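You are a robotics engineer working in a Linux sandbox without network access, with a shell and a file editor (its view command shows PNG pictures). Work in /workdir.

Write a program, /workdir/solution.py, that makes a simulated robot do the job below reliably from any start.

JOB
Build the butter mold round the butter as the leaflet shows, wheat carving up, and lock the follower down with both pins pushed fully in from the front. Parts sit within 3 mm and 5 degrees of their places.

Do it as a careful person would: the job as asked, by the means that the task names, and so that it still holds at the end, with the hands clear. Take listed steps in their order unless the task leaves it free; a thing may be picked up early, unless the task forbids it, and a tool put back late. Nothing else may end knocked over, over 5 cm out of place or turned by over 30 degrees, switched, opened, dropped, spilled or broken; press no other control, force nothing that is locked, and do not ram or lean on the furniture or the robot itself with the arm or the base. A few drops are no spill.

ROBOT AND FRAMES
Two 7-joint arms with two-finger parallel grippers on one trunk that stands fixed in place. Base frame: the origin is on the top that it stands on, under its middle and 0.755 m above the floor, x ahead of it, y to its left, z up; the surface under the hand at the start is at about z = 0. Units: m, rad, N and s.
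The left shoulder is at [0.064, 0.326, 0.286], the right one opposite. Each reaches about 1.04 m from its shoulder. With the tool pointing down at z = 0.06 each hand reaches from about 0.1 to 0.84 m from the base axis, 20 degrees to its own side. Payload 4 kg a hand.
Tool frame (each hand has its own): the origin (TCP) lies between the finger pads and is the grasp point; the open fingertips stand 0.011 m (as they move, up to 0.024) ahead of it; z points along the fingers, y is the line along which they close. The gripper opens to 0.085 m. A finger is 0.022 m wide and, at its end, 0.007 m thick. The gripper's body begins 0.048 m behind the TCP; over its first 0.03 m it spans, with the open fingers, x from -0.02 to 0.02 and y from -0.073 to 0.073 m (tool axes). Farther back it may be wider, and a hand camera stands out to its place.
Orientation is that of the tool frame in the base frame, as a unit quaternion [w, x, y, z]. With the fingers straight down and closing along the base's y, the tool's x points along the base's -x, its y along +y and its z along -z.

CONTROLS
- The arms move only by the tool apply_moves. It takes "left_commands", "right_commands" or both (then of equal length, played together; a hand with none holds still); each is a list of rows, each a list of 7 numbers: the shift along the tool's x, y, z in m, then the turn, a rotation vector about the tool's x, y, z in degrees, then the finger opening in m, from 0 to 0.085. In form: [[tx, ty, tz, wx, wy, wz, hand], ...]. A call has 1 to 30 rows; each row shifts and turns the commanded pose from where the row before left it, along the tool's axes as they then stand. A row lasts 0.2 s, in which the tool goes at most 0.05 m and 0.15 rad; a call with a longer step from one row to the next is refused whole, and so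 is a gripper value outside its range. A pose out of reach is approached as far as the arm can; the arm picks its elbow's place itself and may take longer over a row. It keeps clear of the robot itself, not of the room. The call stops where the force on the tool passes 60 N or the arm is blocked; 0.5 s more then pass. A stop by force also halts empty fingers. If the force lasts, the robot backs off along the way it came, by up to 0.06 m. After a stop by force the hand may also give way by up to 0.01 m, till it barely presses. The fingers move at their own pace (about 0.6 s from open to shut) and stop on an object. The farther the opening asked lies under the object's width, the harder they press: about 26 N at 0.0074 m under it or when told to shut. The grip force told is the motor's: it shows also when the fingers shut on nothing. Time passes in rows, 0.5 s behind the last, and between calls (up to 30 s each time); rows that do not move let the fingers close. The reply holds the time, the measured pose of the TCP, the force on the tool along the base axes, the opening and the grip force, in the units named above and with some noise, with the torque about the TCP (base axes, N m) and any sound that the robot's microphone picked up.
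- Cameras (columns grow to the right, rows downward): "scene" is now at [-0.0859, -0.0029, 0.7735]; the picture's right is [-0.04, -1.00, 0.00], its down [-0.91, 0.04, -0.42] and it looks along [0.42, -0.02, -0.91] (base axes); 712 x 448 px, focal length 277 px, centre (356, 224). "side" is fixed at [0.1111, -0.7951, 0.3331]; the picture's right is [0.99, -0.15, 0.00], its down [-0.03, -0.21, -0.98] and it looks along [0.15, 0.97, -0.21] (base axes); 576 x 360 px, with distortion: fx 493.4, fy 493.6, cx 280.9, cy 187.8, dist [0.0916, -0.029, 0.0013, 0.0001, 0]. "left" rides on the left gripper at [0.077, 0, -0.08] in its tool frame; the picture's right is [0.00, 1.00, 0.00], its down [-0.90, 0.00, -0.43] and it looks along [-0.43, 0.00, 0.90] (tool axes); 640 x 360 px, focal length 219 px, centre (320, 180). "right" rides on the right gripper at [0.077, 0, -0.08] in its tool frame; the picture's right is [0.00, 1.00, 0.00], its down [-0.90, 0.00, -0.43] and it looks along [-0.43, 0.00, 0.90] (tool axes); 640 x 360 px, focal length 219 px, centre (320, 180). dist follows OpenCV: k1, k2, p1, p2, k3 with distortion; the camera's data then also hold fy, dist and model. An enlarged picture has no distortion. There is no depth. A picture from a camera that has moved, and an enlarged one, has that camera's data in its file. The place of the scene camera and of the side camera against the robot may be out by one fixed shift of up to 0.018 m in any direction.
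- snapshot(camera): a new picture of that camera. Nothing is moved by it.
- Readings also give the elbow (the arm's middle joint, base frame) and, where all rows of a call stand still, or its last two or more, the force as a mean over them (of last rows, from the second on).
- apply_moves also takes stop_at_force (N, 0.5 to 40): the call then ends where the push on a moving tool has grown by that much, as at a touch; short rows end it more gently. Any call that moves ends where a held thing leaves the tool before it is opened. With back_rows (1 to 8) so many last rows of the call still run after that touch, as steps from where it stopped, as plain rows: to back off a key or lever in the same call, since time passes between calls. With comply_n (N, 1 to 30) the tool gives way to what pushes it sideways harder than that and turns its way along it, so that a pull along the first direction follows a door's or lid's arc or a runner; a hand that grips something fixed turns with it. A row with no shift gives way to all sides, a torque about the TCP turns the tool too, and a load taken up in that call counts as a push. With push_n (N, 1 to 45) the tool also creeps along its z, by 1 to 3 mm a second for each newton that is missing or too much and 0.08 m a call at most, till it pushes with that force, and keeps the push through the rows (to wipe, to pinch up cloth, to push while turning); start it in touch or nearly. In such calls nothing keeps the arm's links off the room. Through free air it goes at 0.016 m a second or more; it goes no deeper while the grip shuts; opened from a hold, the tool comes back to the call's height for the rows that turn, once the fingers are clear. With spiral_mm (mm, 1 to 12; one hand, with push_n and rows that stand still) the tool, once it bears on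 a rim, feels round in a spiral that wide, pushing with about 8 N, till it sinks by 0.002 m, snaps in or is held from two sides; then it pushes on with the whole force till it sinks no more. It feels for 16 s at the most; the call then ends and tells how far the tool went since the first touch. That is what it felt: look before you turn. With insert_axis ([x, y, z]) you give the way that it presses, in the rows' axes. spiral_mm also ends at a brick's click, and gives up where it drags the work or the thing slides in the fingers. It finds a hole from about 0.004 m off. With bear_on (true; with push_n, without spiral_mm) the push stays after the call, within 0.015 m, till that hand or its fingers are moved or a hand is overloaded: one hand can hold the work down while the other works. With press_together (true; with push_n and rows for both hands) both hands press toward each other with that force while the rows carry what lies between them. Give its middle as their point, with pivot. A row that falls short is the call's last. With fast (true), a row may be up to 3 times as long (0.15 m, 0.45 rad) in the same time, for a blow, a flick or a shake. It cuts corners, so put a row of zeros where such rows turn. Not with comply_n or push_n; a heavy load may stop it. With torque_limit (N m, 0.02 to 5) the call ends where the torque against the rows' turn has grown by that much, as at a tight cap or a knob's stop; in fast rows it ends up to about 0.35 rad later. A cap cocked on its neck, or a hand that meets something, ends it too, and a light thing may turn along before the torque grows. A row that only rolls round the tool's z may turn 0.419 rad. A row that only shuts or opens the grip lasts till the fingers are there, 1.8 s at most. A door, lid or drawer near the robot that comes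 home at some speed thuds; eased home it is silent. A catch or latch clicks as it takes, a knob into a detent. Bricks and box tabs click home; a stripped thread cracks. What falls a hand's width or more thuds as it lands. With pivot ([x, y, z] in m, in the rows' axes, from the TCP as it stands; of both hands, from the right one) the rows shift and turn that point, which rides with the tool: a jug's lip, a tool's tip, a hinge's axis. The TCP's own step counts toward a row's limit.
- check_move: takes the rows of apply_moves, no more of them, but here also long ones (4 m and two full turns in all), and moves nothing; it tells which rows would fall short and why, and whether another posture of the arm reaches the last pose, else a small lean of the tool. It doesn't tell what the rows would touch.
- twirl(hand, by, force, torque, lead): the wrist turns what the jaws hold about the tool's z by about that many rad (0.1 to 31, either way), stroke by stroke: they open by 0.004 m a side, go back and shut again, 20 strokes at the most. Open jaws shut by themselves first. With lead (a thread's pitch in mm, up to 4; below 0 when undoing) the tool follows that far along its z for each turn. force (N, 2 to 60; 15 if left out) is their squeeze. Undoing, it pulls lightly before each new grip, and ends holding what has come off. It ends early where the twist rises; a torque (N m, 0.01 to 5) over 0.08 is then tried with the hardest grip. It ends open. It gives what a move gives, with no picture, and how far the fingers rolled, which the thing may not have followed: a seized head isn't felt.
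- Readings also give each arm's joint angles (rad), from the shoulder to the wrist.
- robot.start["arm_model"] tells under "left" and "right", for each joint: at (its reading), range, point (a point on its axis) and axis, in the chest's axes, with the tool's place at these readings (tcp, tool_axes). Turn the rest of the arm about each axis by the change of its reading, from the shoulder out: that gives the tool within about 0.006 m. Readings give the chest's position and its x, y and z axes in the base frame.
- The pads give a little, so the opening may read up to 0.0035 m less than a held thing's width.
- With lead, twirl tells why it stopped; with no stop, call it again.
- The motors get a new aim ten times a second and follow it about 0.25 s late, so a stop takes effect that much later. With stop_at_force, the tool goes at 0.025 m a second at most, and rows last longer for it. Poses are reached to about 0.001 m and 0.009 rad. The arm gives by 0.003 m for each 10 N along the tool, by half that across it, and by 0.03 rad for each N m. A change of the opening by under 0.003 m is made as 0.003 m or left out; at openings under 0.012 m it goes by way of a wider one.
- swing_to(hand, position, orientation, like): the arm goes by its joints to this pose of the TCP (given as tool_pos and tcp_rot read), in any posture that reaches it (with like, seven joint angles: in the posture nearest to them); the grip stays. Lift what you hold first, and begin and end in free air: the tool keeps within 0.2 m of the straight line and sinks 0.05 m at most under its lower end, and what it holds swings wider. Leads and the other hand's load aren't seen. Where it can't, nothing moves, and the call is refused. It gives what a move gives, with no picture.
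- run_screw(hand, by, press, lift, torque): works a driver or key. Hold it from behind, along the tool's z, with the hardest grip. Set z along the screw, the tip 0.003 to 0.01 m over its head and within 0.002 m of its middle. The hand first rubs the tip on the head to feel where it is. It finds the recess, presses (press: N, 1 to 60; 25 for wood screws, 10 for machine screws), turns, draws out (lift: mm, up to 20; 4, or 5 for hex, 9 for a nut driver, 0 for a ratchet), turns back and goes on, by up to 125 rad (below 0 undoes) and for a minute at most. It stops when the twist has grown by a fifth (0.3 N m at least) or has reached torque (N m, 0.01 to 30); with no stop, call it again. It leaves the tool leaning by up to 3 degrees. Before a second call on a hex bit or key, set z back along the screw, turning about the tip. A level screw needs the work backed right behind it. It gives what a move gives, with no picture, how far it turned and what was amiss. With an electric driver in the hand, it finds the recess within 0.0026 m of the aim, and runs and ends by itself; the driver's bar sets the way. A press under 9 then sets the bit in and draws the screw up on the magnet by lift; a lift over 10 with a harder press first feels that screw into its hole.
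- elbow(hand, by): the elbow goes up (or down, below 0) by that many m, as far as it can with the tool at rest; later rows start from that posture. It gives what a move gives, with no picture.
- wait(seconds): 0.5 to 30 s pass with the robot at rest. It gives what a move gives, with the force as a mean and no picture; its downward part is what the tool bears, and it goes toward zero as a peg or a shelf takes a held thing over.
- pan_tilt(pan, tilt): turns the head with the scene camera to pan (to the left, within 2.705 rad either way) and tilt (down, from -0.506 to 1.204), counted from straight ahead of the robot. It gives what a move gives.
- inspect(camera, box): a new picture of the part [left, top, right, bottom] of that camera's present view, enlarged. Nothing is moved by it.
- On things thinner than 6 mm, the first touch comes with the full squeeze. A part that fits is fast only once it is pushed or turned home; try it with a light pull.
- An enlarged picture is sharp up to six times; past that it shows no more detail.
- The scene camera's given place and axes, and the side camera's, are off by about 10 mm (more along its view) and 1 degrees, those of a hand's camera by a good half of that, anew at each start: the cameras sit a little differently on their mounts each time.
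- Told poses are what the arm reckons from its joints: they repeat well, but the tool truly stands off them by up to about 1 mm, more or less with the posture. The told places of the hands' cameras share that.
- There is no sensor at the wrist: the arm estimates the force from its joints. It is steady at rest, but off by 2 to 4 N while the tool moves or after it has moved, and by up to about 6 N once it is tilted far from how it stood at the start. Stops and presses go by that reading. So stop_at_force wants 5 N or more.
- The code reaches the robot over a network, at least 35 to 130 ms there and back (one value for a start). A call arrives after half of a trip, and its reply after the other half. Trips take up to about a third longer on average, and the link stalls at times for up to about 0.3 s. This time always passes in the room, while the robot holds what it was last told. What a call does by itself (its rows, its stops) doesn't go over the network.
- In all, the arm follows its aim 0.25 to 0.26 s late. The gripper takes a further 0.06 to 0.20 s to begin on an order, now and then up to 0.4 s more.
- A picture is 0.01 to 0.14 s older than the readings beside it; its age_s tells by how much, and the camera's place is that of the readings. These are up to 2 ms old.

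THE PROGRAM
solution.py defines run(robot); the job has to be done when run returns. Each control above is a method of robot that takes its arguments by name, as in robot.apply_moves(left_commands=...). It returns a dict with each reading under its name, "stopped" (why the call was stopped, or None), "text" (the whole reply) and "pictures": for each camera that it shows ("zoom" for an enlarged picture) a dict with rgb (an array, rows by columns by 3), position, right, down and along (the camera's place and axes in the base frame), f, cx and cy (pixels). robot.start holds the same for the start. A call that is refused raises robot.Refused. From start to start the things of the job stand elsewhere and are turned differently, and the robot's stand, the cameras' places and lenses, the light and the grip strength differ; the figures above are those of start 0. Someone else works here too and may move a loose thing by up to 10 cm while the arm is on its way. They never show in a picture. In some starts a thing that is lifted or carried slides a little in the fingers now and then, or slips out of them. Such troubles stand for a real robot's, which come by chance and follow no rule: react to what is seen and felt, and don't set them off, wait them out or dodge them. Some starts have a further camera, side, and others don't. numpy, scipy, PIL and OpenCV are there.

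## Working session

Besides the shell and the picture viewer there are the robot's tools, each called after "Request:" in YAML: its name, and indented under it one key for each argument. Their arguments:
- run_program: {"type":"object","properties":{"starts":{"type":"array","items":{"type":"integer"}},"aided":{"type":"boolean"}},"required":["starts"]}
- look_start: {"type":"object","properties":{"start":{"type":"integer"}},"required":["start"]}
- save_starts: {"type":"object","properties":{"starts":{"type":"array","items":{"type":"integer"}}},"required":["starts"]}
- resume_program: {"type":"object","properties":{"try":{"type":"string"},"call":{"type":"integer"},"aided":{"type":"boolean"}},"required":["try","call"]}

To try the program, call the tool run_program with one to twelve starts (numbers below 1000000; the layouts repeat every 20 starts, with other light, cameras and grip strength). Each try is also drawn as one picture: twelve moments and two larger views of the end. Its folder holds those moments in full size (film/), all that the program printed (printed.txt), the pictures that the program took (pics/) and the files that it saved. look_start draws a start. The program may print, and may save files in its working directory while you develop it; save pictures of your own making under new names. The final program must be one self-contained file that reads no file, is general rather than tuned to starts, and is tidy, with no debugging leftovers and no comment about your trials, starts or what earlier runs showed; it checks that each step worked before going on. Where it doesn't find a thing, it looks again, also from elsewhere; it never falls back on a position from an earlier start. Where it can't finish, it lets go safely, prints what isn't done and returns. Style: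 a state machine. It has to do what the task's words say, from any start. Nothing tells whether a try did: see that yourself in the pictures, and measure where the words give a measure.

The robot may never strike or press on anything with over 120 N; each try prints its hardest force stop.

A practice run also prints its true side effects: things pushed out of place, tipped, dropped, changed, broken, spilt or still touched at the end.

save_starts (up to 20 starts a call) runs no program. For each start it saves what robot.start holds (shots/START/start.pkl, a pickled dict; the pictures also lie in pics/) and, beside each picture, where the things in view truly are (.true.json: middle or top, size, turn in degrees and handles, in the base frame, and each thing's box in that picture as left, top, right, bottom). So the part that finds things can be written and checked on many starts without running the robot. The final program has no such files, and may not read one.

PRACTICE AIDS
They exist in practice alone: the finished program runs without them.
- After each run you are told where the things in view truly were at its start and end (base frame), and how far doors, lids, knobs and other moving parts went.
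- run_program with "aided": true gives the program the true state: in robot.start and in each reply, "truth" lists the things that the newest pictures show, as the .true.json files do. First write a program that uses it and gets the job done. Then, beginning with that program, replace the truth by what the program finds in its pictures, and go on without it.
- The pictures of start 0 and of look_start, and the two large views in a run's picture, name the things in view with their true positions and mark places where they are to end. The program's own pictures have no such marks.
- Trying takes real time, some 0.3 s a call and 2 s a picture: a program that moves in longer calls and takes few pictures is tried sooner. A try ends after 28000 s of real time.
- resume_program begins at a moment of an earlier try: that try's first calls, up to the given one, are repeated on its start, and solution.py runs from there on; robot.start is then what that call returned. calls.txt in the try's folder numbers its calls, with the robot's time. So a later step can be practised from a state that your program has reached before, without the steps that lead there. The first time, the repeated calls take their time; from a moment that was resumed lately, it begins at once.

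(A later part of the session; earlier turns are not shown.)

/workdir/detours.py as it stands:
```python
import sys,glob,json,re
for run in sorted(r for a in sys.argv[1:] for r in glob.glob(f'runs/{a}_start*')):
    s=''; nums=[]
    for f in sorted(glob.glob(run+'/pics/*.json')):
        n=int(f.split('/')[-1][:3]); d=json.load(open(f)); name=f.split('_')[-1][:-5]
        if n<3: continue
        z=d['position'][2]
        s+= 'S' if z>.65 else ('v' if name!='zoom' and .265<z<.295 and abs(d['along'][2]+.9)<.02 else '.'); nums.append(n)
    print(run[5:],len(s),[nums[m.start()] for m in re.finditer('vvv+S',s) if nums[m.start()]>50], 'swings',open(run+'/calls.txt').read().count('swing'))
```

Request:
run_program:
  starts: [1000,1001,1002,1003,1004,1005,1006,1007,1008,1009,1013,1014]
  aided: false

```text
start 1000: the program ran to its end; ended at 689 s after 406 calls; force stops 0; side effects: none; picture: runs/068_start1000/film.png
truly, at the start (base frame, m): carved wheat block middle [0.168, 0.223, 0.017], turned 142.0 degrees; short end wall middle [0.355, 0.315, 0.046], turned 0.0 degrees; long side wall middle [0.33, -0.185, 0.046], turned -90.0 degrees; locking pin middle [0.236, -0.14, 0.03], turned -90.0 degrees; short end wall middle [0.355, 0.25, 0.046], turned 0.0 degrees; long side wall middle [0.395, -0.185, 0.046], turned -90.0 degrees; locking pin middle [0.236, -0.215, 0.03], turned -90.0 degrees; worked butter middle [0.388, 0.095, 0.023], turned -90.0 degrees; follower middle [0.3, 0.185, 0.039], turned 0.0 degrees; dinner candle middle [0.685, 0.422, 0.238], turned 118.0 degrees; butter making board middle [0.3, 0.03, 0.017], turned -90.0 degrees; leaflet middle [0.665, 0.1, 0.133], turned -90.0 degrees; soapstone slab middle [0.265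, 0.03, 0.028], turned -90.0 degrees; candlestick middle [0.686, 0.42, 0.07], turned -66.0 degrees; dinner candle middle [0.695, 0.584, 0.238], turned 83.0 degrees
truly, at the end (base frame, m): carved wheat block middle [0.265, 0.03, 0.044], turned -90.0 degrees; short end wall middle [0.266, 0.086, 0.064], turned 0.0 degrees; long side wall middle [0.3, 0.029, 0.064], turned -90.0 degrees; locking pin middle [0.259, 0.06, 0.086], turned -90.0 degrees; short end wall middle [0.266, -0.028, 0.064], turned 0.0 degrees; long side wall middle [0.231, 0.029, 0.064], turned -90.0 degrees; locking pin middle [0.259, -0.002, 0.086], turned -90.0 degrees; worked butter middle [0.265, 0.031, 0.061], turned -89.0 degrees; follower middle [0.266, 0.029, 0.099], turned 90.0 degrees; dinner candle middle [0.685, 0.422, 0.238], turned 118.0 degrees; dinner candle middle [0.695, 0.584, 0.238], turned 83.0 degrees; salt shaker middle [0.585, -0.627, 0.06], turned -107.0 degrees
truly, parts that move: serving turntable turns from 0 (shut) to 360 (open) degrees: -0 at the start, -0 to -0 on the way, -0 at the end
The mold is built and both pins are in.

start 1001: the program ran to its end; ended at 665 s after 384 calls; force stops 0; side effects: none; picture: runs/068_start1001/film.png
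truly, at the start (base frame, m): carved wheat block middle [0.188, 0.265, 0.018], turned -97.0 degrees; short end wall middle [0.305, 0.265, 0.046], turned 0.0 degrees; long side wall middle [0.28, -0.235, 0.046], turned -90.0 degrees; locking pin middle [0.186, -0.19, 0.03], turned -90.0 degrees; short end wall middle [0.305, 0.2, 0.046], turned 0.0 degrees; long side wall middle [0.345, -0.235, 0.046], turned -90.0 degrees; locking pin middle [0.186, -0.265, 0.03], turned -90.0 degrees; worked butter middle [0.338, 0.045, 0.023], turned -90.0 degrees; follower middle [0.25, 0.135, 0.039], turned 0.0 degrees; dinner candle middle [0.602, 0.371, 0.238], turned 63.0 degrees; candlestick middle [0.602, 0.37, 0.07], turned -122.0 degrees; dinner candle middle [0.645, 0.539, 0.238], turned 95.0 degrees; leaflet middle [0.615, 0.05, 0.133], turned -90.0 degrees; butter making board middle [0.25, -0.02, 0.017], turned -90.0 degrees; soapstone slab middle [0.215, -0.02, 0.028], turned -90.0 degrees; candlestick middle [0.645, 0.538, 0.07], turned -89.0 degrees
truly, at the end (base frame, m): carved wheat block middle [0.215, -0.02, 0.044], turned -90.0 degrees; short end wall middle [0.216, 0.037, 0.064], turned 0.0 degrees; long side wall middle [0.249, -0.021, 0.064], turned -90.0 degrees; locking pin middle [0.209, 0.01, 0.086], turned -90.0 degrees; short end wall middle [0.216, -0.077, 0.064], turned 0.0 degrees; long side wall middle [0.181, -0.021, 0.064], turned -90.0 degrees; locking pin middle [0.209, -0.052, 0.086], turned -90.0 degrees; worked butter middle [0.215, -0.019, 0.061], turned -90.0 degrees; follower middle [0.215, -0.02, 0.099], turned -90.0 degrees; dinner candle middle [0.602, 0.371, 0.238], turned 63.0 degrees; dinner candle middle [0.645, 0.539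, 0.238], turned 95.0 degrees; candlestick middle [0.602, 0.37, 0.07], turned -122.0 degrees; serving turntable middle [0.591, -0.567, 0.022], turned to -0.0 degrees (shut 0.0, open 360.0)
truly, parts that move: serving turntable turns from 0 (shut) to 360 (open) degrees: -0 at the start, -0 to -0 on the way, -0 at the end
The mold is built and both pins are in.

start 1002: the program ran to its end; ended at 719 s after 414 calls; force stops 0; side effects: none; picture: runs/068_start1002/film.png
truly, at the start (base frame, m): carved wheat block middle [0.199, 0.252, 0.018], turned -86.0 degrees; short end wall middle [0.305, 0.265, 0.046], turned 0.0 degrees; long side wall middle [0.28, -0.235, 0.046], turned -90.0 degrees; locking pin middle [0.186, -0.19, 0.03], turned -90.0 degrees; short end wall middle [0.305, 0.2, 0.046], turned 0.0 degrees; long side wall middle [0.345, -0.235, 0.046], turned -90.0 degrees; locking pin middle [0.186, -0.265, 0.03], turned -90.0 degrees; worked butter middle [0.355, -0.021, 0.023], turned -96.0 degrees; follower middle [0.25, 0.135, 0.039], turned 0.0 degrees; dinner candle middle [0.629, 0.39, 0.238], turned 93.0 degrees; leaflet middle [0.615, 0.05, 0.133], turned -90.0 degrees; butter making board middle [0.25, -0.02, 0.017], turned -90.0 degrees; soapstone slab middle [0.215, -0.02, 0.028], turned -90.0 degrees; candlestick middle [0.629, 0.388, 0.07], turned -91.0 degrees; dinner candle middle [0.624, 0.541, 0.238], turned 85.0 degrees
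truly, at the end (base frame, m): carved wheat block middle [0.215, -0.02, 0.044], turned -90.0 degrees; short end wall middle [0.216, 0.037, 0.064], turned 0.0 degrees; long side wall middle [0.249, -0.02, 0.064], turned -90.0 degrees; locking pin middle [0.208, 0.011, 0.086], turned -90.0 degrees; short end wall middle [0.216, -0.077, 0.064], turned 0.0 degrees; long side wall middle [0.181, -0.021, 0.064], turned -90.0 degrees; locking pin middle [0.209, -0.052, 0.086], turned -90.0 degrees; worked butter middle [0.215, -0.02, 0.061], turned -90.0 degrees; follower middle [0.216, -0.02, 0.099], turned 90.0 degrees; dinner candle middle [0.624, 0.541, 0.238], turned 85.0 degrees; dinner candle middle [0.629, 0.39, 0.238], turned 93.0 degrees; salt shaker middle [0.596, -0.65, 0.06], turned -86.0 degrees; serving turntable middle [0.613, -0.541, 0.022], turned to -0.0 degrees (shut 0.0, open 360.0); candlestick middle [0.624, 0.539, 0.07], turned -99.0 degrees
truly, parts that move: serving turntable turns from 0 (shut) to 360 (open) degrees: -0 at the start, -0 to -0 on the way, -0 at the end
The mold is built and both pins are in.

start 1003: the program ran to its end; ended at 710 s after 430 calls; force stops 0; side effects: none; picture: runs/068_start1003/film.png
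truly, at the start (base frame, m): carved wheat block middle [0.222, 0.257, 0.018], turned 60.0 degrees; short end wall middle [0.355, 0.265, 0.046], turned 0.0 degrees; long side wall middle [0.33, -0.235, 0.046], turned -90.0 degrees; locking pin middle [0.236, -0.19, 0.03], turned -90.0 degrees; short end wall middle [0.355, 0.2, 0.046], turned 0.0 degrees; long side wall middle [0.395, -0.235, 0.046], turned -90.0 degrees; locking pin middle [0.236, -0.265, 0.03], turned -90.0 degrees; worked butter middle [0.39, 0.029, 0.023], turned -105.0 degrees; follower middle [0.3, 0.135, 0.039], turned 0.0 degrees; dinner candle middle [0.683, 0.396, 0.238], turned 68.0 degrees; leaflet middle [0.665, 0.05, 0.133], turned -90.0 degrees; soapstone slab middle [0.265, -0.02, 0.028], turned -90.0 degrees; butter making board middle [0.3, -0.02, 0.017], turned -90.0 degrees; dinner candle middle [0.644, 0.537, 0.238], turned 95.0 degrees; candlestick middle [0.683, 0.394, 0.07], turned -116.0 degrees
truly, at the end (base frame, m): carved wheat block middle [0.265, -0.02, 0.044], turned 90.0 degrees; short end wall middle [0.266, 0.037, 0.064], turned 0.0 degrees; long side wall middle [0.299, -0.02, 0.064], turned -90.0 degrees; locking pin middle [0.259, 0.011, 0.086], turned -90.0 degrees; short end wall middle [0.266, -0.077, 0.064], turned 0.0 degrees; long side wall middle [0.231, -0.02, 0.064], turned -90.0 degrees; locking pin middle [0.259, -0.051, 0.086], turned -90.0 degrees; worked butter middle [0.265, -0.02, 0.061], turned -90.0 degrees; follower middle [0.265, -0.021, 0.099], turned 90.0 degrees; dinner candle middle [0.644, 0.537, 0.238], turned 95.0 degrees; dinner candle middle [0.683, 0.396, 0.238], turned 68.0 degrees; salt shaker middle [0.577, -0.637, 0.06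], turned -116.0 degrees
truly, parts that move: serving turntable turns from 0 (shut) to 360 (open) degrees: -0 at the start, -0 to -0 on the way, -0 at the end
The mold is built and both pins are in.

start 1004: the program ran to its end; ended at 698 s after 405 calls; force stops 0; side effects: none; picture: runs/068_start1004/film.png
truly, at the start (base frame, m): carved wheat block middle [0.196, 0.317, 0.018], turned 178.0 degrees; short end wall middle [0.355, 0.315, 0.046], turned 0.0 degrees; long side wall middle [0.33, -0.185, 0.046], turned -90.0 degrees; locking pin middle [0.236, -0.14, 0.03], turned -90.0 degrees; short end wall middle [0.355, 0.25, 0.046], turned 0.0 degrees; long side wall middle [0.395, -0.185, 0.046], turned -90.0 degrees; locking pin middle [0.236, -0.215, 0.03], turned -90.0 degrees; worked butter middle [0.388, 0.095, 0.023], turned -90.0 degrees; follower middle [0.3, 0.185, 0.039], turned 0.0 degrees; soapstone slab middle [0.265, 0.03, 0.028], turned -90.0 degrees; butter making board middle [0.3, 0.03, 0.017], turned -90.0 degrees; dinner candle middle [0.693, 0.418, 0.238], turned 109.0 degrees; dinner candle middle [0.628, 0.573, 0.238], turned 119.0 degrees; leaflet middle [0.665, 0.1, 0.133], turned -90.0 degrees
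truly, at the end (base frame, m): carved wheat block middle [0.265, 0.03, 0.044], turned 90.0 degrees; short end wall middle [0.266, 0.087, 0.064], turned 0.0 degrees; long side wall middle [0.299, 0.029, 0.064], turned -90.0 degrees; locking pin middle [0.259, 0.06, 0.086], turned -90.0 degrees; short end wall middle [0.266, -0.027, 0.064], turned 0.0 degrees; long side wall middle [0.231, 0.029, 0.064], turned -90.0 degrees; locking pin middle [0.259, -0.002, 0.086], turned -90.0 degrees; worked butter middle [0.265, 0.031, 0.061], turned -91.0 degrees; follower middle [0.266, 0.03, 0.099], turned 90.0 degrees; dinner candle middle [0.628, 0.573, 0.238], turned 119.0 degrees; dinner candle middle [0.693, 0.418, 0.238], turned 109.0 degrees
truly, parts that move: serving turntable turns from 0 (shut) to 360 (open) degrees: -0 at the start, -0 to -0 on the way, -0 at the end
The mold is built and both pins are in.

start 1005: the program ran to its end; ended at 718 s after 413 calls; force stops 0; side effects: none; picture: runs/068_start1005/film.png
truly, at the start (base frame, m): carved wheat block middle [0.181, 0.259, 0.018], turned 55.0 degrees; short end wall middle [0.305, 0.265, 0.046], turned 0.0 degrees; long side wall middle [0.28, -0.235, 0.046], turned -90.0 degrees; locking pin middle [0.186, -0.19, 0.03], turned -90.0 degrees; short end wall middle [0.305, 0.2, 0.046], turned 0.0 degrees; long side wall middle [0.345, -0.235, 0.046], turned -90.0 degrees; locking pin middle [0.186, -0.265, 0.03], turned -90.0 degrees; worked butter middle [0.338, 0.045, 0.023], turned -90.0 degrees; follower middle [0.25, 0.135, 0.039], turned 0.0 degrees; dinner candle middle [0.6, 0.354, 0.238], turned 88.0 degrees; leaflet middle [0.615, 0.05, 0.133], turned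 -90.0 degrees; candlestick middle [0.6, 0.353, 0.07], turned -96.0 degrees; dinner candle middle [0.617, 0.529, 0.238], turned 122.0 degrees; butter making board middle [0.25, -0.02, 0.017], turned -90.0 degrees; soapstone slab middle [0.215, -0.02, 0.028], turned -90.0 degrees
truly, at the end (base frame, m): carved wheat block middle [0.215, -0.02, 0.044], turned 90.0 degrees; short end wall middle [0.216, 0.037, 0.064], turned 0.0 degrees; long side wall middle [0.249, -0.02, 0.064], turned -90.0 degrees; locking pin middle [0.209, 0.01, 0.086], turned -90.0 degrees; short end wall middle [0.216, -0.077, 0.064], turned 0.0 degrees; long side wall middle [0.181, -0.02, 0.064], turned -90.0 degrees; locking pin middle [0.209, -0.051, 0.086], turned -90.0 degrees; worked butter middle [0.215, -0.019, 0.061], turned -90.0 degrees; follower middle [0.216, -0.021, 0.099], turned 90.0 degrees; dinner candle middle [0.6, 0.354, 0.238], turned 88.0 degrees; dinner candle middle [0.617, 0.529, 0.238], turned 122.0 degrees; candlestick middle [0.6, 0.353, 0.07], turned -96.0 degrees; salt shaker middle [0.55, -0.702, 0.06], turned -100.0 degrees; candlestick middle [0.618, 0.528, 0.07], turned -62.0 degrees; serving turntable middle [0.593, -0.601, 0.022], turned to -0.0 degrees (shut 0.0, open 360.0)
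truly, parts that move: serving turntable turns from 0 (shut) to 360 (open) degrees: -0 at the start, -0 to -0 on the way, -0 at the end
The mold is built and both pins are in.

start 1006: the program ran to its end; ended at 714 s after 409 calls; force stops 0; side effects: none; picture: runs/068_start1006/film.png
truly, at the start (base frame, m): carved wheat block middle [0.176, 0.225, 0.018], turned -109.0 degrees; short end wall middle [0.355, 0.315, 0.046], turned 0.0 degrees; long side wall middle [0.33, -0.185, 0.046], turned -90.0 degrees; locking pin middle [0.236, -0.14, 0.03], turned -90.0 degrees; short end wall middle [0.355, 0.25, 0.046], turned 0.0 degrees; long side wall middle [0.395, -0.185, 0.046], turned -90.0 degrees; locking pin middle [0.236, -0.215, 0.03], turned -90.0 degrees; worked butter middle [0.388, 0.095, 0.023], turned -90.0 degrees; follower middle [0.3, 0.185, 0.039], turned 0.0 degrees; butter making board middle [0.3, 0.03, 0.017], turned -90.0 degrees; leaflet middle [0.665, 0.1, 0.133], turned -90.0 degrees; soapstone slab middle [0.265, 0.03, 0.028], turned -90.0 degrees; dinner candle middle [0.685, 0.464, 0.238], turned 92.0 degrees
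truly, at the end (base frame, m): carved wheat block middle [0.265, 0.03, 0.044], turned -90.0 degrees; short end wall middle [0.266, 0.087, 0.064], turned 0.0 degrees; long side wall middle [0.299, 0.029, 0.064], turned -90.0 degrees; locking pin middle [0.259, 0.06, 0.086], turned -90.0 degrees; short end wall middle [0.266, -0.027, 0.064], turned 0.0 degrees; long side wall middle [0.231, 0.03, 0.064], turned -90.0 degrees; locking pin middle [0.259, -0.002, 0.086], turned -90.0 degrees; worked butter middle [0.266, 0.031, 0.061], turned -90.0 degrees; follower middle [0.266, 0.03, 0.099], turned 90.0 degrees; dinner candle middle [0.685, 0.464, 0.238], turned 92.0 degrees; dinner candle middle [0.705, 0.587, 0.238], turned 92.0 degrees
The mold is built and both pins are in.

start 1007: the program ran to its end; ended at 746 s after 443 calls; force stops 0; side effects: none; picture: runs/068_start1007/film.png
truly, at the start (base frame, m): carved wheat block middle [0.225, 0.18, 0.018], turned -90.0 degrees; short end wall middle [0.355, 0.215, 0.046], turned 0.0 degrees; long side wall middle [0.33, -0.285, 0.046], turned -90.0 degrees; locking pin middle [0.236, -0.24, 0.03], turned -90.0 degrees; short end wall middle [0.355, 0.15, 0.046], turned 0.0 degrees; long side wall middle [0.395, -0.285, 0.046], turned -90.0 degrees; locking pin middle [0.236, -0.315, 0.03], turned -90.0 degrees; worked butter middle [0.388, -0.005, 0.023], turned -90.0 degrees; follower middle [0.3, 0.085, 0.039], turned 0.0 degrees; dinner candle middle [0.648, 0.319, 0.238], turned 73.0 degrees; leaflet middle [0.665, 0.0, 0.133], turned -90.0 degrees; candlestick middle [0.648, 0.318, 0.07], turned -111.0 degrees; soapstone slab middle [0.265, -0.07, 0.028], turned -90.0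 degrees; butter making board middle [0.3, -0.07, 0.017], turned -90.0 degrees; dinner candle middle [0.661, 0.495, 0.238], turned 91.0 degrees
truly, at the end (base frame, m): carved wheat block middle [0.265, -0.07, 0.044], turned -90.0 degrees; short end wall middle [0.266, -0.013, 0.064], turned 0.0 degrees; long side wall middle [0.299, -0.07, 0.064], turned -90.0 degrees; locking pin middle [0.259, -0.039, 0.086], turned -90.0 degrees; short end wall middle [0.266, -0.127, 0.064], turned 0.0 degrees; long side wall middle [0.231, -0.07, 0.064], turned -90.0 degrees; locking pin middle [0.259, -0.101, 0.086], turned -90.0 degrees; worked butter middle [0.266, -0.069, 0.061], turned -90.0 degrees; follower middle [0.266, -0.069, 0.099], turned 90.0 degrees; dinner candle middle [0.661, 0.495, 0.238], turned 91.0 degrees; dinner candle middle [0.648, 0.319, 0.238], turned 73.0 degrees
truly, parts that move: serving turntable turns from 0 (shut) to 360 (open) degrees: -0 at the start, -0 to -0 on the way, -0 at the end
The mold is built and both pins are in.

start 1008: the program ran to its end; ended at 761 s after 422 calls; force stops 0; side effects: none; picture: runs/068_start1008/film.png
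truly, at the start (base frame, m): carved wheat block middle [0.18, 0.229, 0.018], turned -37.0 degrees; short end wall middle [0.355, 0.315, 0.046], turned 0.0 degrees; long side wall middle [0.33, -0.185, 0.046], turned -90.0 degrees; locking pin middle [0.236, -0.14, 0.03], turned -90.0 degrees; short end wall middle [0.355, 0.25, 0.046], turned 0.0 degrees; long side wall middle [0.395, -0.185, 0.046], turned -90.0 degrees; locking pin middle [0.236, -0.215, 0.03], turned -90.0 degrees; worked butter middle [0.388, 0.095, 0.023], turned -90.0 degrees; follower middle [0.308, 0.203, 0.039], turned -180.0 degrees; dinner candle middle [0.687, 0.421, 0.238], turned 84.0 degrees; dinner candle middle [0.637, 0.571, 0.238], turned 77.0 degrees; candlestick middle [0.687, 0.42, 0.07], turned -101.0 degrees; butter making board middle [0.3, 0.03, 0.017], turned -90.0 degrees; soapstone slab middle [0.265, 0.03, 0.028], turned -90.0 degrees; leaflet middle [0.665, 0.1, 0.133], turned -90.0 degrees; candlestick middle [0.637, 0.569, 0.07], turned -107.0 degrees
truly, at the end (base frame, m): carved wheat block middle [0.265, 0.03, 0.044], turned 90.0 degrees; short end wall middle [0.266, 0.087, 0.064], turned 0.0 degrees; long side wall middle [0.299, 0.03, 0.064], turned -90.0 degrees; locking pin middle [0.259, 0.06, 0.086], turned -90.0 degrees; short end wall middle [0.266, -0.027, 0.064], turned 0.0 degrees; long side wall middle [0.231, 0.03, 0.064], turned -90.0 degrees; locking pin middle [0.259, -0.001, 0.086], turned -90.0 degrees; worked butter middle [0.266, 0.03, 0.061], turned -90.0 degrees; follower middle [0.266, 0.03, 0.099], turned -90.0 degrees; dinner candle middle [0.637, 0.571, 0.238], turned 77.0 degrees; dinner candle middle [0.687, 0.421, 0.238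], turned 84.0 degrees; salt shaker middle [0.623, -0.585, 0.06], turned -81.0 degrees
truly, parts that move: serving turntable turns from 0 (shut) to 360 (open) degrees: -0 at the start, -0 to -0 on the way, -0 at the end
The mold is built and both pins are in.

start 1009: the program ran to its end; ended at 708 s after 409 calls; force stops 0; side effects: none; picture: runs/068_start1009/film.png
truly, at the start (base frame, m): carved wheat block middle [0.198, 0.259, 0.018], turned 76.0 degrees; short end wall middle [0.355, 0.265, 0.046], turned 0.0 degrees; long side wall middle [0.33, -0.235, 0.046], turned -90.0 degrees; locking pin middle [0.236, -0.19, 0.03], turned -90.0 degrees; short end wall middle [0.355, 0.2, 0.046], turned 0.0 degrees; long side wall middle [0.395, -0.235, 0.046], turned -90.0 degrees; locking pin middle [0.236, -0.265, 0.03], turned -90.0 degrees; worked butter middle [0.388, 0.045, 0.023], turned -90.0 degrees; follower middle [0.3, 0.135, 0.039], turned 0.0 degrees; leaflet middle [0.665, 0.05, 0.133], turned -90.0 degrees; dinner candle middle [0.683, 0.387, 0.238], turned 100.0 degrees; butter making board middle [0.3, -0.02, 0.017], turned -90.0 degrees; soapstone slab middle [0.265, -0.02, 0.028], turned -90.0 degrees; candlestick middle [0.684, 0.385, 0.07], turned -84.0 degrees; dinner candle middle [0.671, 0.539, 0.238], turned 97.0 degrees
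truly, at the end (base frame, m): carved wheat block middle [0.265, -0.02, 0.044], turned 90.0 degrees; short end wall middle [0.265, 0.037, 0.064], turned 0.0 degrees; long side wall middle [0.299, -0.021, 0.064], turned -90.0 degrees; locking pin middle [0.259, 0.01, 0.086], turned -90.0 degrees; short end wall middle [0.266, -0.077, 0.064], turned 0.0 degrees; long side wall middle [0.231, -0.021, 0.064], turned -90.0 degrees; locking pin middle [0.259, -0.052, 0.086], turned -90.0 degrees; worked butter middle [0.265, -0.021, 0.061], turned -90.0 degrees; follower middle [0.265, -0.02, 0.099], turned -90.0 degrees; dinner candle middle [0.671, 0.539, 0.238], turned 97.0 degrees; dinner candle middle [0.683, 0.387, 0.238], turned 100.0 degrees; salt shaker middle [0.572, -0.681, 0.06], turned -116.0 degrees
truly, parts that move: serving turntable turns from 0 (shut) to 360 (open) degrees: -0 at the start, -0 to -0 on the way, -0 at the end
The mold is built and both pins are in.

start 1013: the program ran to its end; ended at 728 s after 396 calls; force stops 0; side effects: none; picture: runs/068_start1013/film.png
truly, at the start (base frame, m): carved wheat block middle [0.205, 0.154, 0.018], turned 159.0 degrees; short end wall middle [0.355, 0.165, 0.046], turned 0.0 degrees; long side wall middle [0.33, -0.335, 0.046], turned -90.0 degrees; locking pin middle [0.236, -0.29, 0.03], turned -90.0 degrees; short end wall middle [0.355, 0.1, 0.046], turned 0.0 degrees; long side wall middle [0.395, -0.335, 0.046], turned -90.0 degrees; locking pin middle [0.236, -0.365, 0.03], turned -90.0 degrees; worked butter middle [0.387, -0.119, 0.023], turned 75.0 degrees; follower middle [0.3, 0.035, 0.039], turned 0.0 degrees; dinner candle middle [0.655, 0.255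, 0.238], turned 105.0 degrees; leaflet middle [0.665, -0.05, 0.133], turned -90.0 degrees; butter making board middle [0.3, -0.12, 0.017], turned -90.0 degrees; soapstone slab middle [0.265, -0.12, 0.028], turned -90.0 degrees; serving turntable middle [0.615, -0.673, 0.022], turned to -0.0 degrees (shut 0.0, open 360.0)
truly, at the end (base frame, m): short end wall middle [0.265, -0.063, 0.064], turned 0.0 degrees; long side wall middle [0.299, -0.12, 0.064], turned -90.0 degrees; locking pin middle [0.259, -0.09, 0.086], turned -90.0 degrees; short end wall middle [0.265, -0.177, 0.064], turned 0.0 degrees; long side wall middle [0.231, -0.12, 0.064], turned -90.0 degrees; locking pin middle [0.259, -0.151, 0.086], turned -90.0 degrees; worked butter middle [0.264, -0.12, 0.061], turned 90.0 degrees; follower middle [0.265, -0.12, 0.099], turned 90.0 degrees; dinner candle middle [0.651, 0.431, 0.238], turned 104.0 degrees; dinner candle middle [0.655, 0.255, 0.238], turned 105.0 degrees
truly, parts that move: serving turntable turns from 0 (shut) to 360 (open) degrees: -0 at the start, -0 to -0 on the way, -0 at the end
The mold is built and both pins are in.

start 1014: the program ran to its end; ended at 681 s after 398 calls; force stops 0; side effects: none; picture: runs/068_start1014/film.png
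truly, at the start (base frame, m): carved wheat block middle [0.212, 0.256, 0.018], turned -140.0 degrees; short end wall middle [0.355, 0.265, 0.046], turned 0.0 degrees; long side wall middle [0.33, -0.235, 0.046], turned -90.0 degrees; locking pin middle [0.236, -0.19, 0.03], turned -90.0 degrees; short end wall middle [0.355, 0.2, 0.046], turned 0.0 degrees; long side wall middle [0.395, -0.235, 0.046], turned -90.0 degrees; locking pin middle [0.236, -0.265, 0.03], turned -90.0 degrees; worked butter middle [0.388, 0.045, 0.023], turned -90.0 degrees; follower middle [0.3, 0.135, 0.039], turned 0.0 degrees; dinner candle middle [0.645, 0.343, 0.238], turned 105.0 degrees; dinner candle middle [0.699, 0.518, 0.238], turned 102.0 degrees; candlestick middle [0.646, 0.342, 0.07], turned -79.0 degrees; leaflet middle [0.665, 0.05, 0.133], turned -90.0 degrees; butter making board middle [0.3, -0.02, 0.017], turned -90.0 degrees; soapstone slab middle [0.265, -0.02, 0.028], turned -90.0 degrees
truly, at the end (base frame, m): carved wheat block middle [0.265, -0.02, 0.044], turned -90.0 degrees; short end wall middle [0.266, 0.036, 0.064], turned 0.0 degrees; long side wall middle [0.299, -0.021, 0.064], turned -90.0 degrees; locking pin middle [0.259, 0.01, 0.086], turned -90.0 degrees; short end wall middle [0.266, -0.078, 0.064], turned 0.0 degrees; long side wall middle [0.231, -0.021, 0.064], turned -90.0 degrees; locking pin middle [0.259, -0.052, 0.086], turned -90.0 degrees; worked butter middle [0.266, -0.021, 0.061], turned -90.0 degrees; follower middle [0.266, -0.021, 0.099], turned -90.0 degrees; dinner candle middle [0.645, 0.343, 0.238], turned 105.0 degrees; dinner candle middle [0.699, 0.518, 0.238], turned 102.0 degrees; salt shaker middle [0.567,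 -0.682, 0.06], turned -116.0 degrees
truly, parts that move: serving turntable turns from 0 (shut) to 360 (open) degrees: -0 at the start, -0 to -0 on the way, -0 at the end
The mold is built and both pins are in.
```

```bash
cd /workdir && ls && cmp solution.py solution_v11_clean.py && python3 wheat.py 068 && python3 detours.py 068
```

```text
__pycache__
base2.py
build.sh
detours.py
e1.py
e10.py
e2.py
e3.py
e4.py
e5.py
e6.py
e7.py
e8.py
e9.py
ed.py
fin.py
h1.py
h2.py
h3.py
h4.py
h5.py
h6.py
h7.py
h8.py
h9.py
lg.sh
lg2.sh
lg3.sh
lib0.py
m1.py
m2.py
m3.py
m4.py
meas.py
mont.py
p1.py
p2.py
p3.py
pics
proto.py
proto2.py
pv.py
rp.py
rp1.py
rp10.py
rp11.py
rp12.py
rp13.py
rp14.py
rp15.py
rp16.py
rp17.py
rp2.py
rp3.py
rp4.py
rp5.py
rp6.py
rp7.py
rp8.py
rp9.py
runs
s1.png
s2.png
sheet.py
shots
sol_dev.py
solution.py
solution_v10_clean.py
solution_v11_clean.py
solution_v7_clean.py
solution_v8_clean.py
src
src_v1
src_v10
src_v11
src_v2
src_v3
src_v4
src_v5
src_v6
src_v7
src_v8
src_v9
start0
summ.py
t0.py
t1.py
t10.py
t11.py
t12.py
t13.py
t14.py
t15.py
t16.py
t17.py
t18.py
t19.py
t2.py
t20.py
t21.py
t22.py
t23.py
t24.py
t25.py
t26.py
t27.py
t28.py
t29.py
t3.py
t30.py
t31.py
t32.py
t33.py
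t34.py
t35.py
t36.py
t37.py
t38.py
t39.py
t4.py
t40.py
t41.py
t42.py
t43.py
t44.py
t45.py
t46.py
t47.py
t48.py
t49.py
t5.py
t50.py
t51.py
t52.py
t53.py
t54.py
t55.py
t56.py
t57.pkl
t57.py
t6.py
t7.py
t8.py
t9.py
v
vis0.py
wheat.py
068_start1000 149 [] swings 0
068_start1001 149 [] swings 1
068_start1002 156 [] swings 0
068_start1003 149 [] swings 0
068_start1004 149 [] swings 0
068_start1005 152 [] swings 0
068_start1006 149 [] swings 0
068_start1007 151 [] swings 0
068_start1008 150 [] swings 0
068_start1009 149 [] swings 0
068_start1013 152 [] swings 0
068_start1014 149 [] swings 0
```

View /workdir/v/wheat.png

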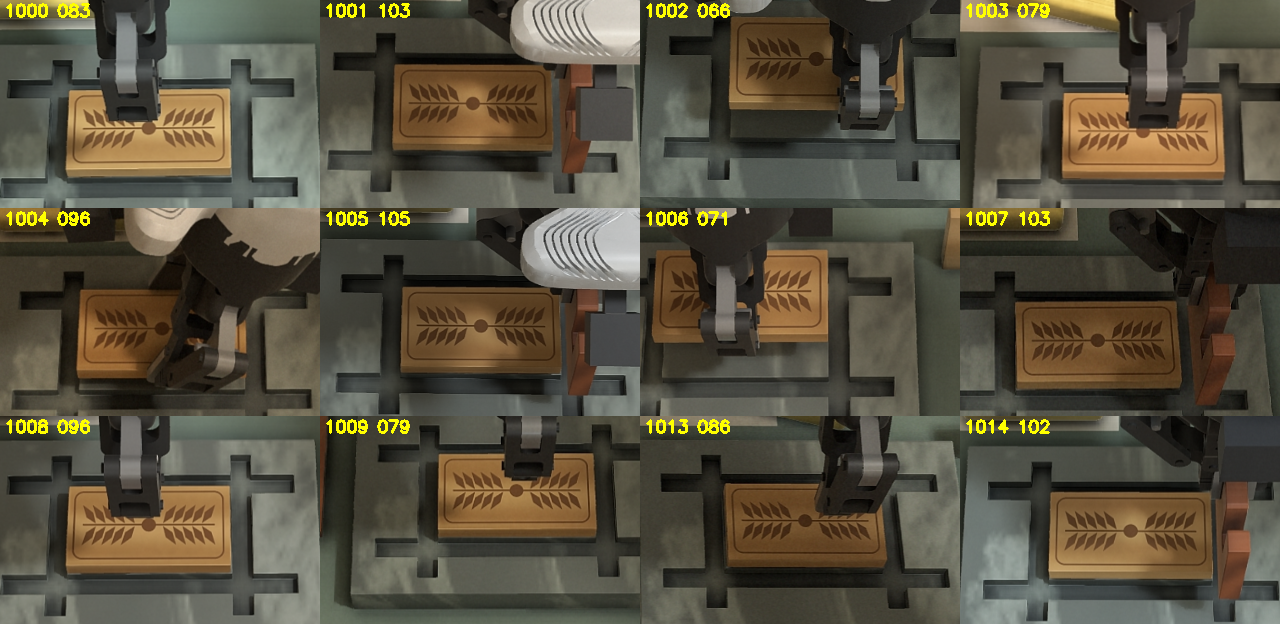

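```bash
cd /workdir && cat wheat.py && ls runs | tail -14 && ls runs/068_start1013 runs/068_start1013/film && cat runs/068_start1013/printed.txt | tail -20
```

```text
import sys, glob, json, cv2, numpy as np
C={(0.265,0.03):(0,4,6,8,12,15),(0.215,-0.02):(1,2,5,18,19),(0.265,-0.02):(3,9,14),(0.265,-0.07):(7,16,17),(0.215,-0.07):(10,11),(0.265,-0.12):(13,)}
tiles=[]
for run in sorted(glob.glob(f'runs/{sys.argv[1]}_start*')):
    n=int(run.split('start')[1]); c=next(k for k,v in C.items() if n%20 in v)
    for f in sorted(glob.glob(run+'/pics/*_zoom.json')):
        d=json.load(open(f))
        if d['position'][2]<0.65 or int(f.split('/')[-1][:3])<55: continue
        R=np.stack([d['right'],d['down'],d['along']]); p=R@(np.array([*c,0.05])-d['position'])
        u,v=d['f']*p[0]/p[2]+d['cx'],d['f']*p[1]/p[2]+d['cy']; s=d['f']/p[2]
        im=cv2.imread(f[:-4]+'png')
        if not(0<u<im.shape[1] and 0<v<im.shape[0]) or s<1500: continue
        patch=cv2.getRectSubPix(im,(int(.02*s),int(.012*s)),(u,v)).reshape(-1,3).mean(0)
        if patch[2]>1.6*patch[0] and patch[2]>70:
            t=cv2.resize(cv2.getRectSubPix(im,(int(.2*s),int(.13*s)),(u,v)),(320,208)); cv2.putText(t,f'{n} {f.split("/")[-1][:3]}',(4,16),0,.55,(0,255,255),2); tiles.append(t); break
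while len(tiles)%4: tiles.append(np.zeros_like(tiles[0]))
cv2.imwrite('v/wheat.png',np.vstack([np.hstack(tiles[i:i+4]) for i in range(0,len(tiles),4)]))
067_start945
067_start950
068_start1000
068_start1001
068_start1002
068_start1003
068_start1004
068_start1005
068_start1006
068_start1007
068_start1008
068_start1009
068_start1013
068_start1014
runs/068_start1013:
calls.txt
film
film.png
pics
printed.txt
solution.py

runs/068_start1013/film:
00_0s.png
01_24s.png
02_54s.png
03_96s.png
04_142s.png
05_179s.png
06_225s.png
07_279s.png
08_348s.png
09_491s.png
10_614s.png
11_728s.png
The mold is built and both pins are in.
```

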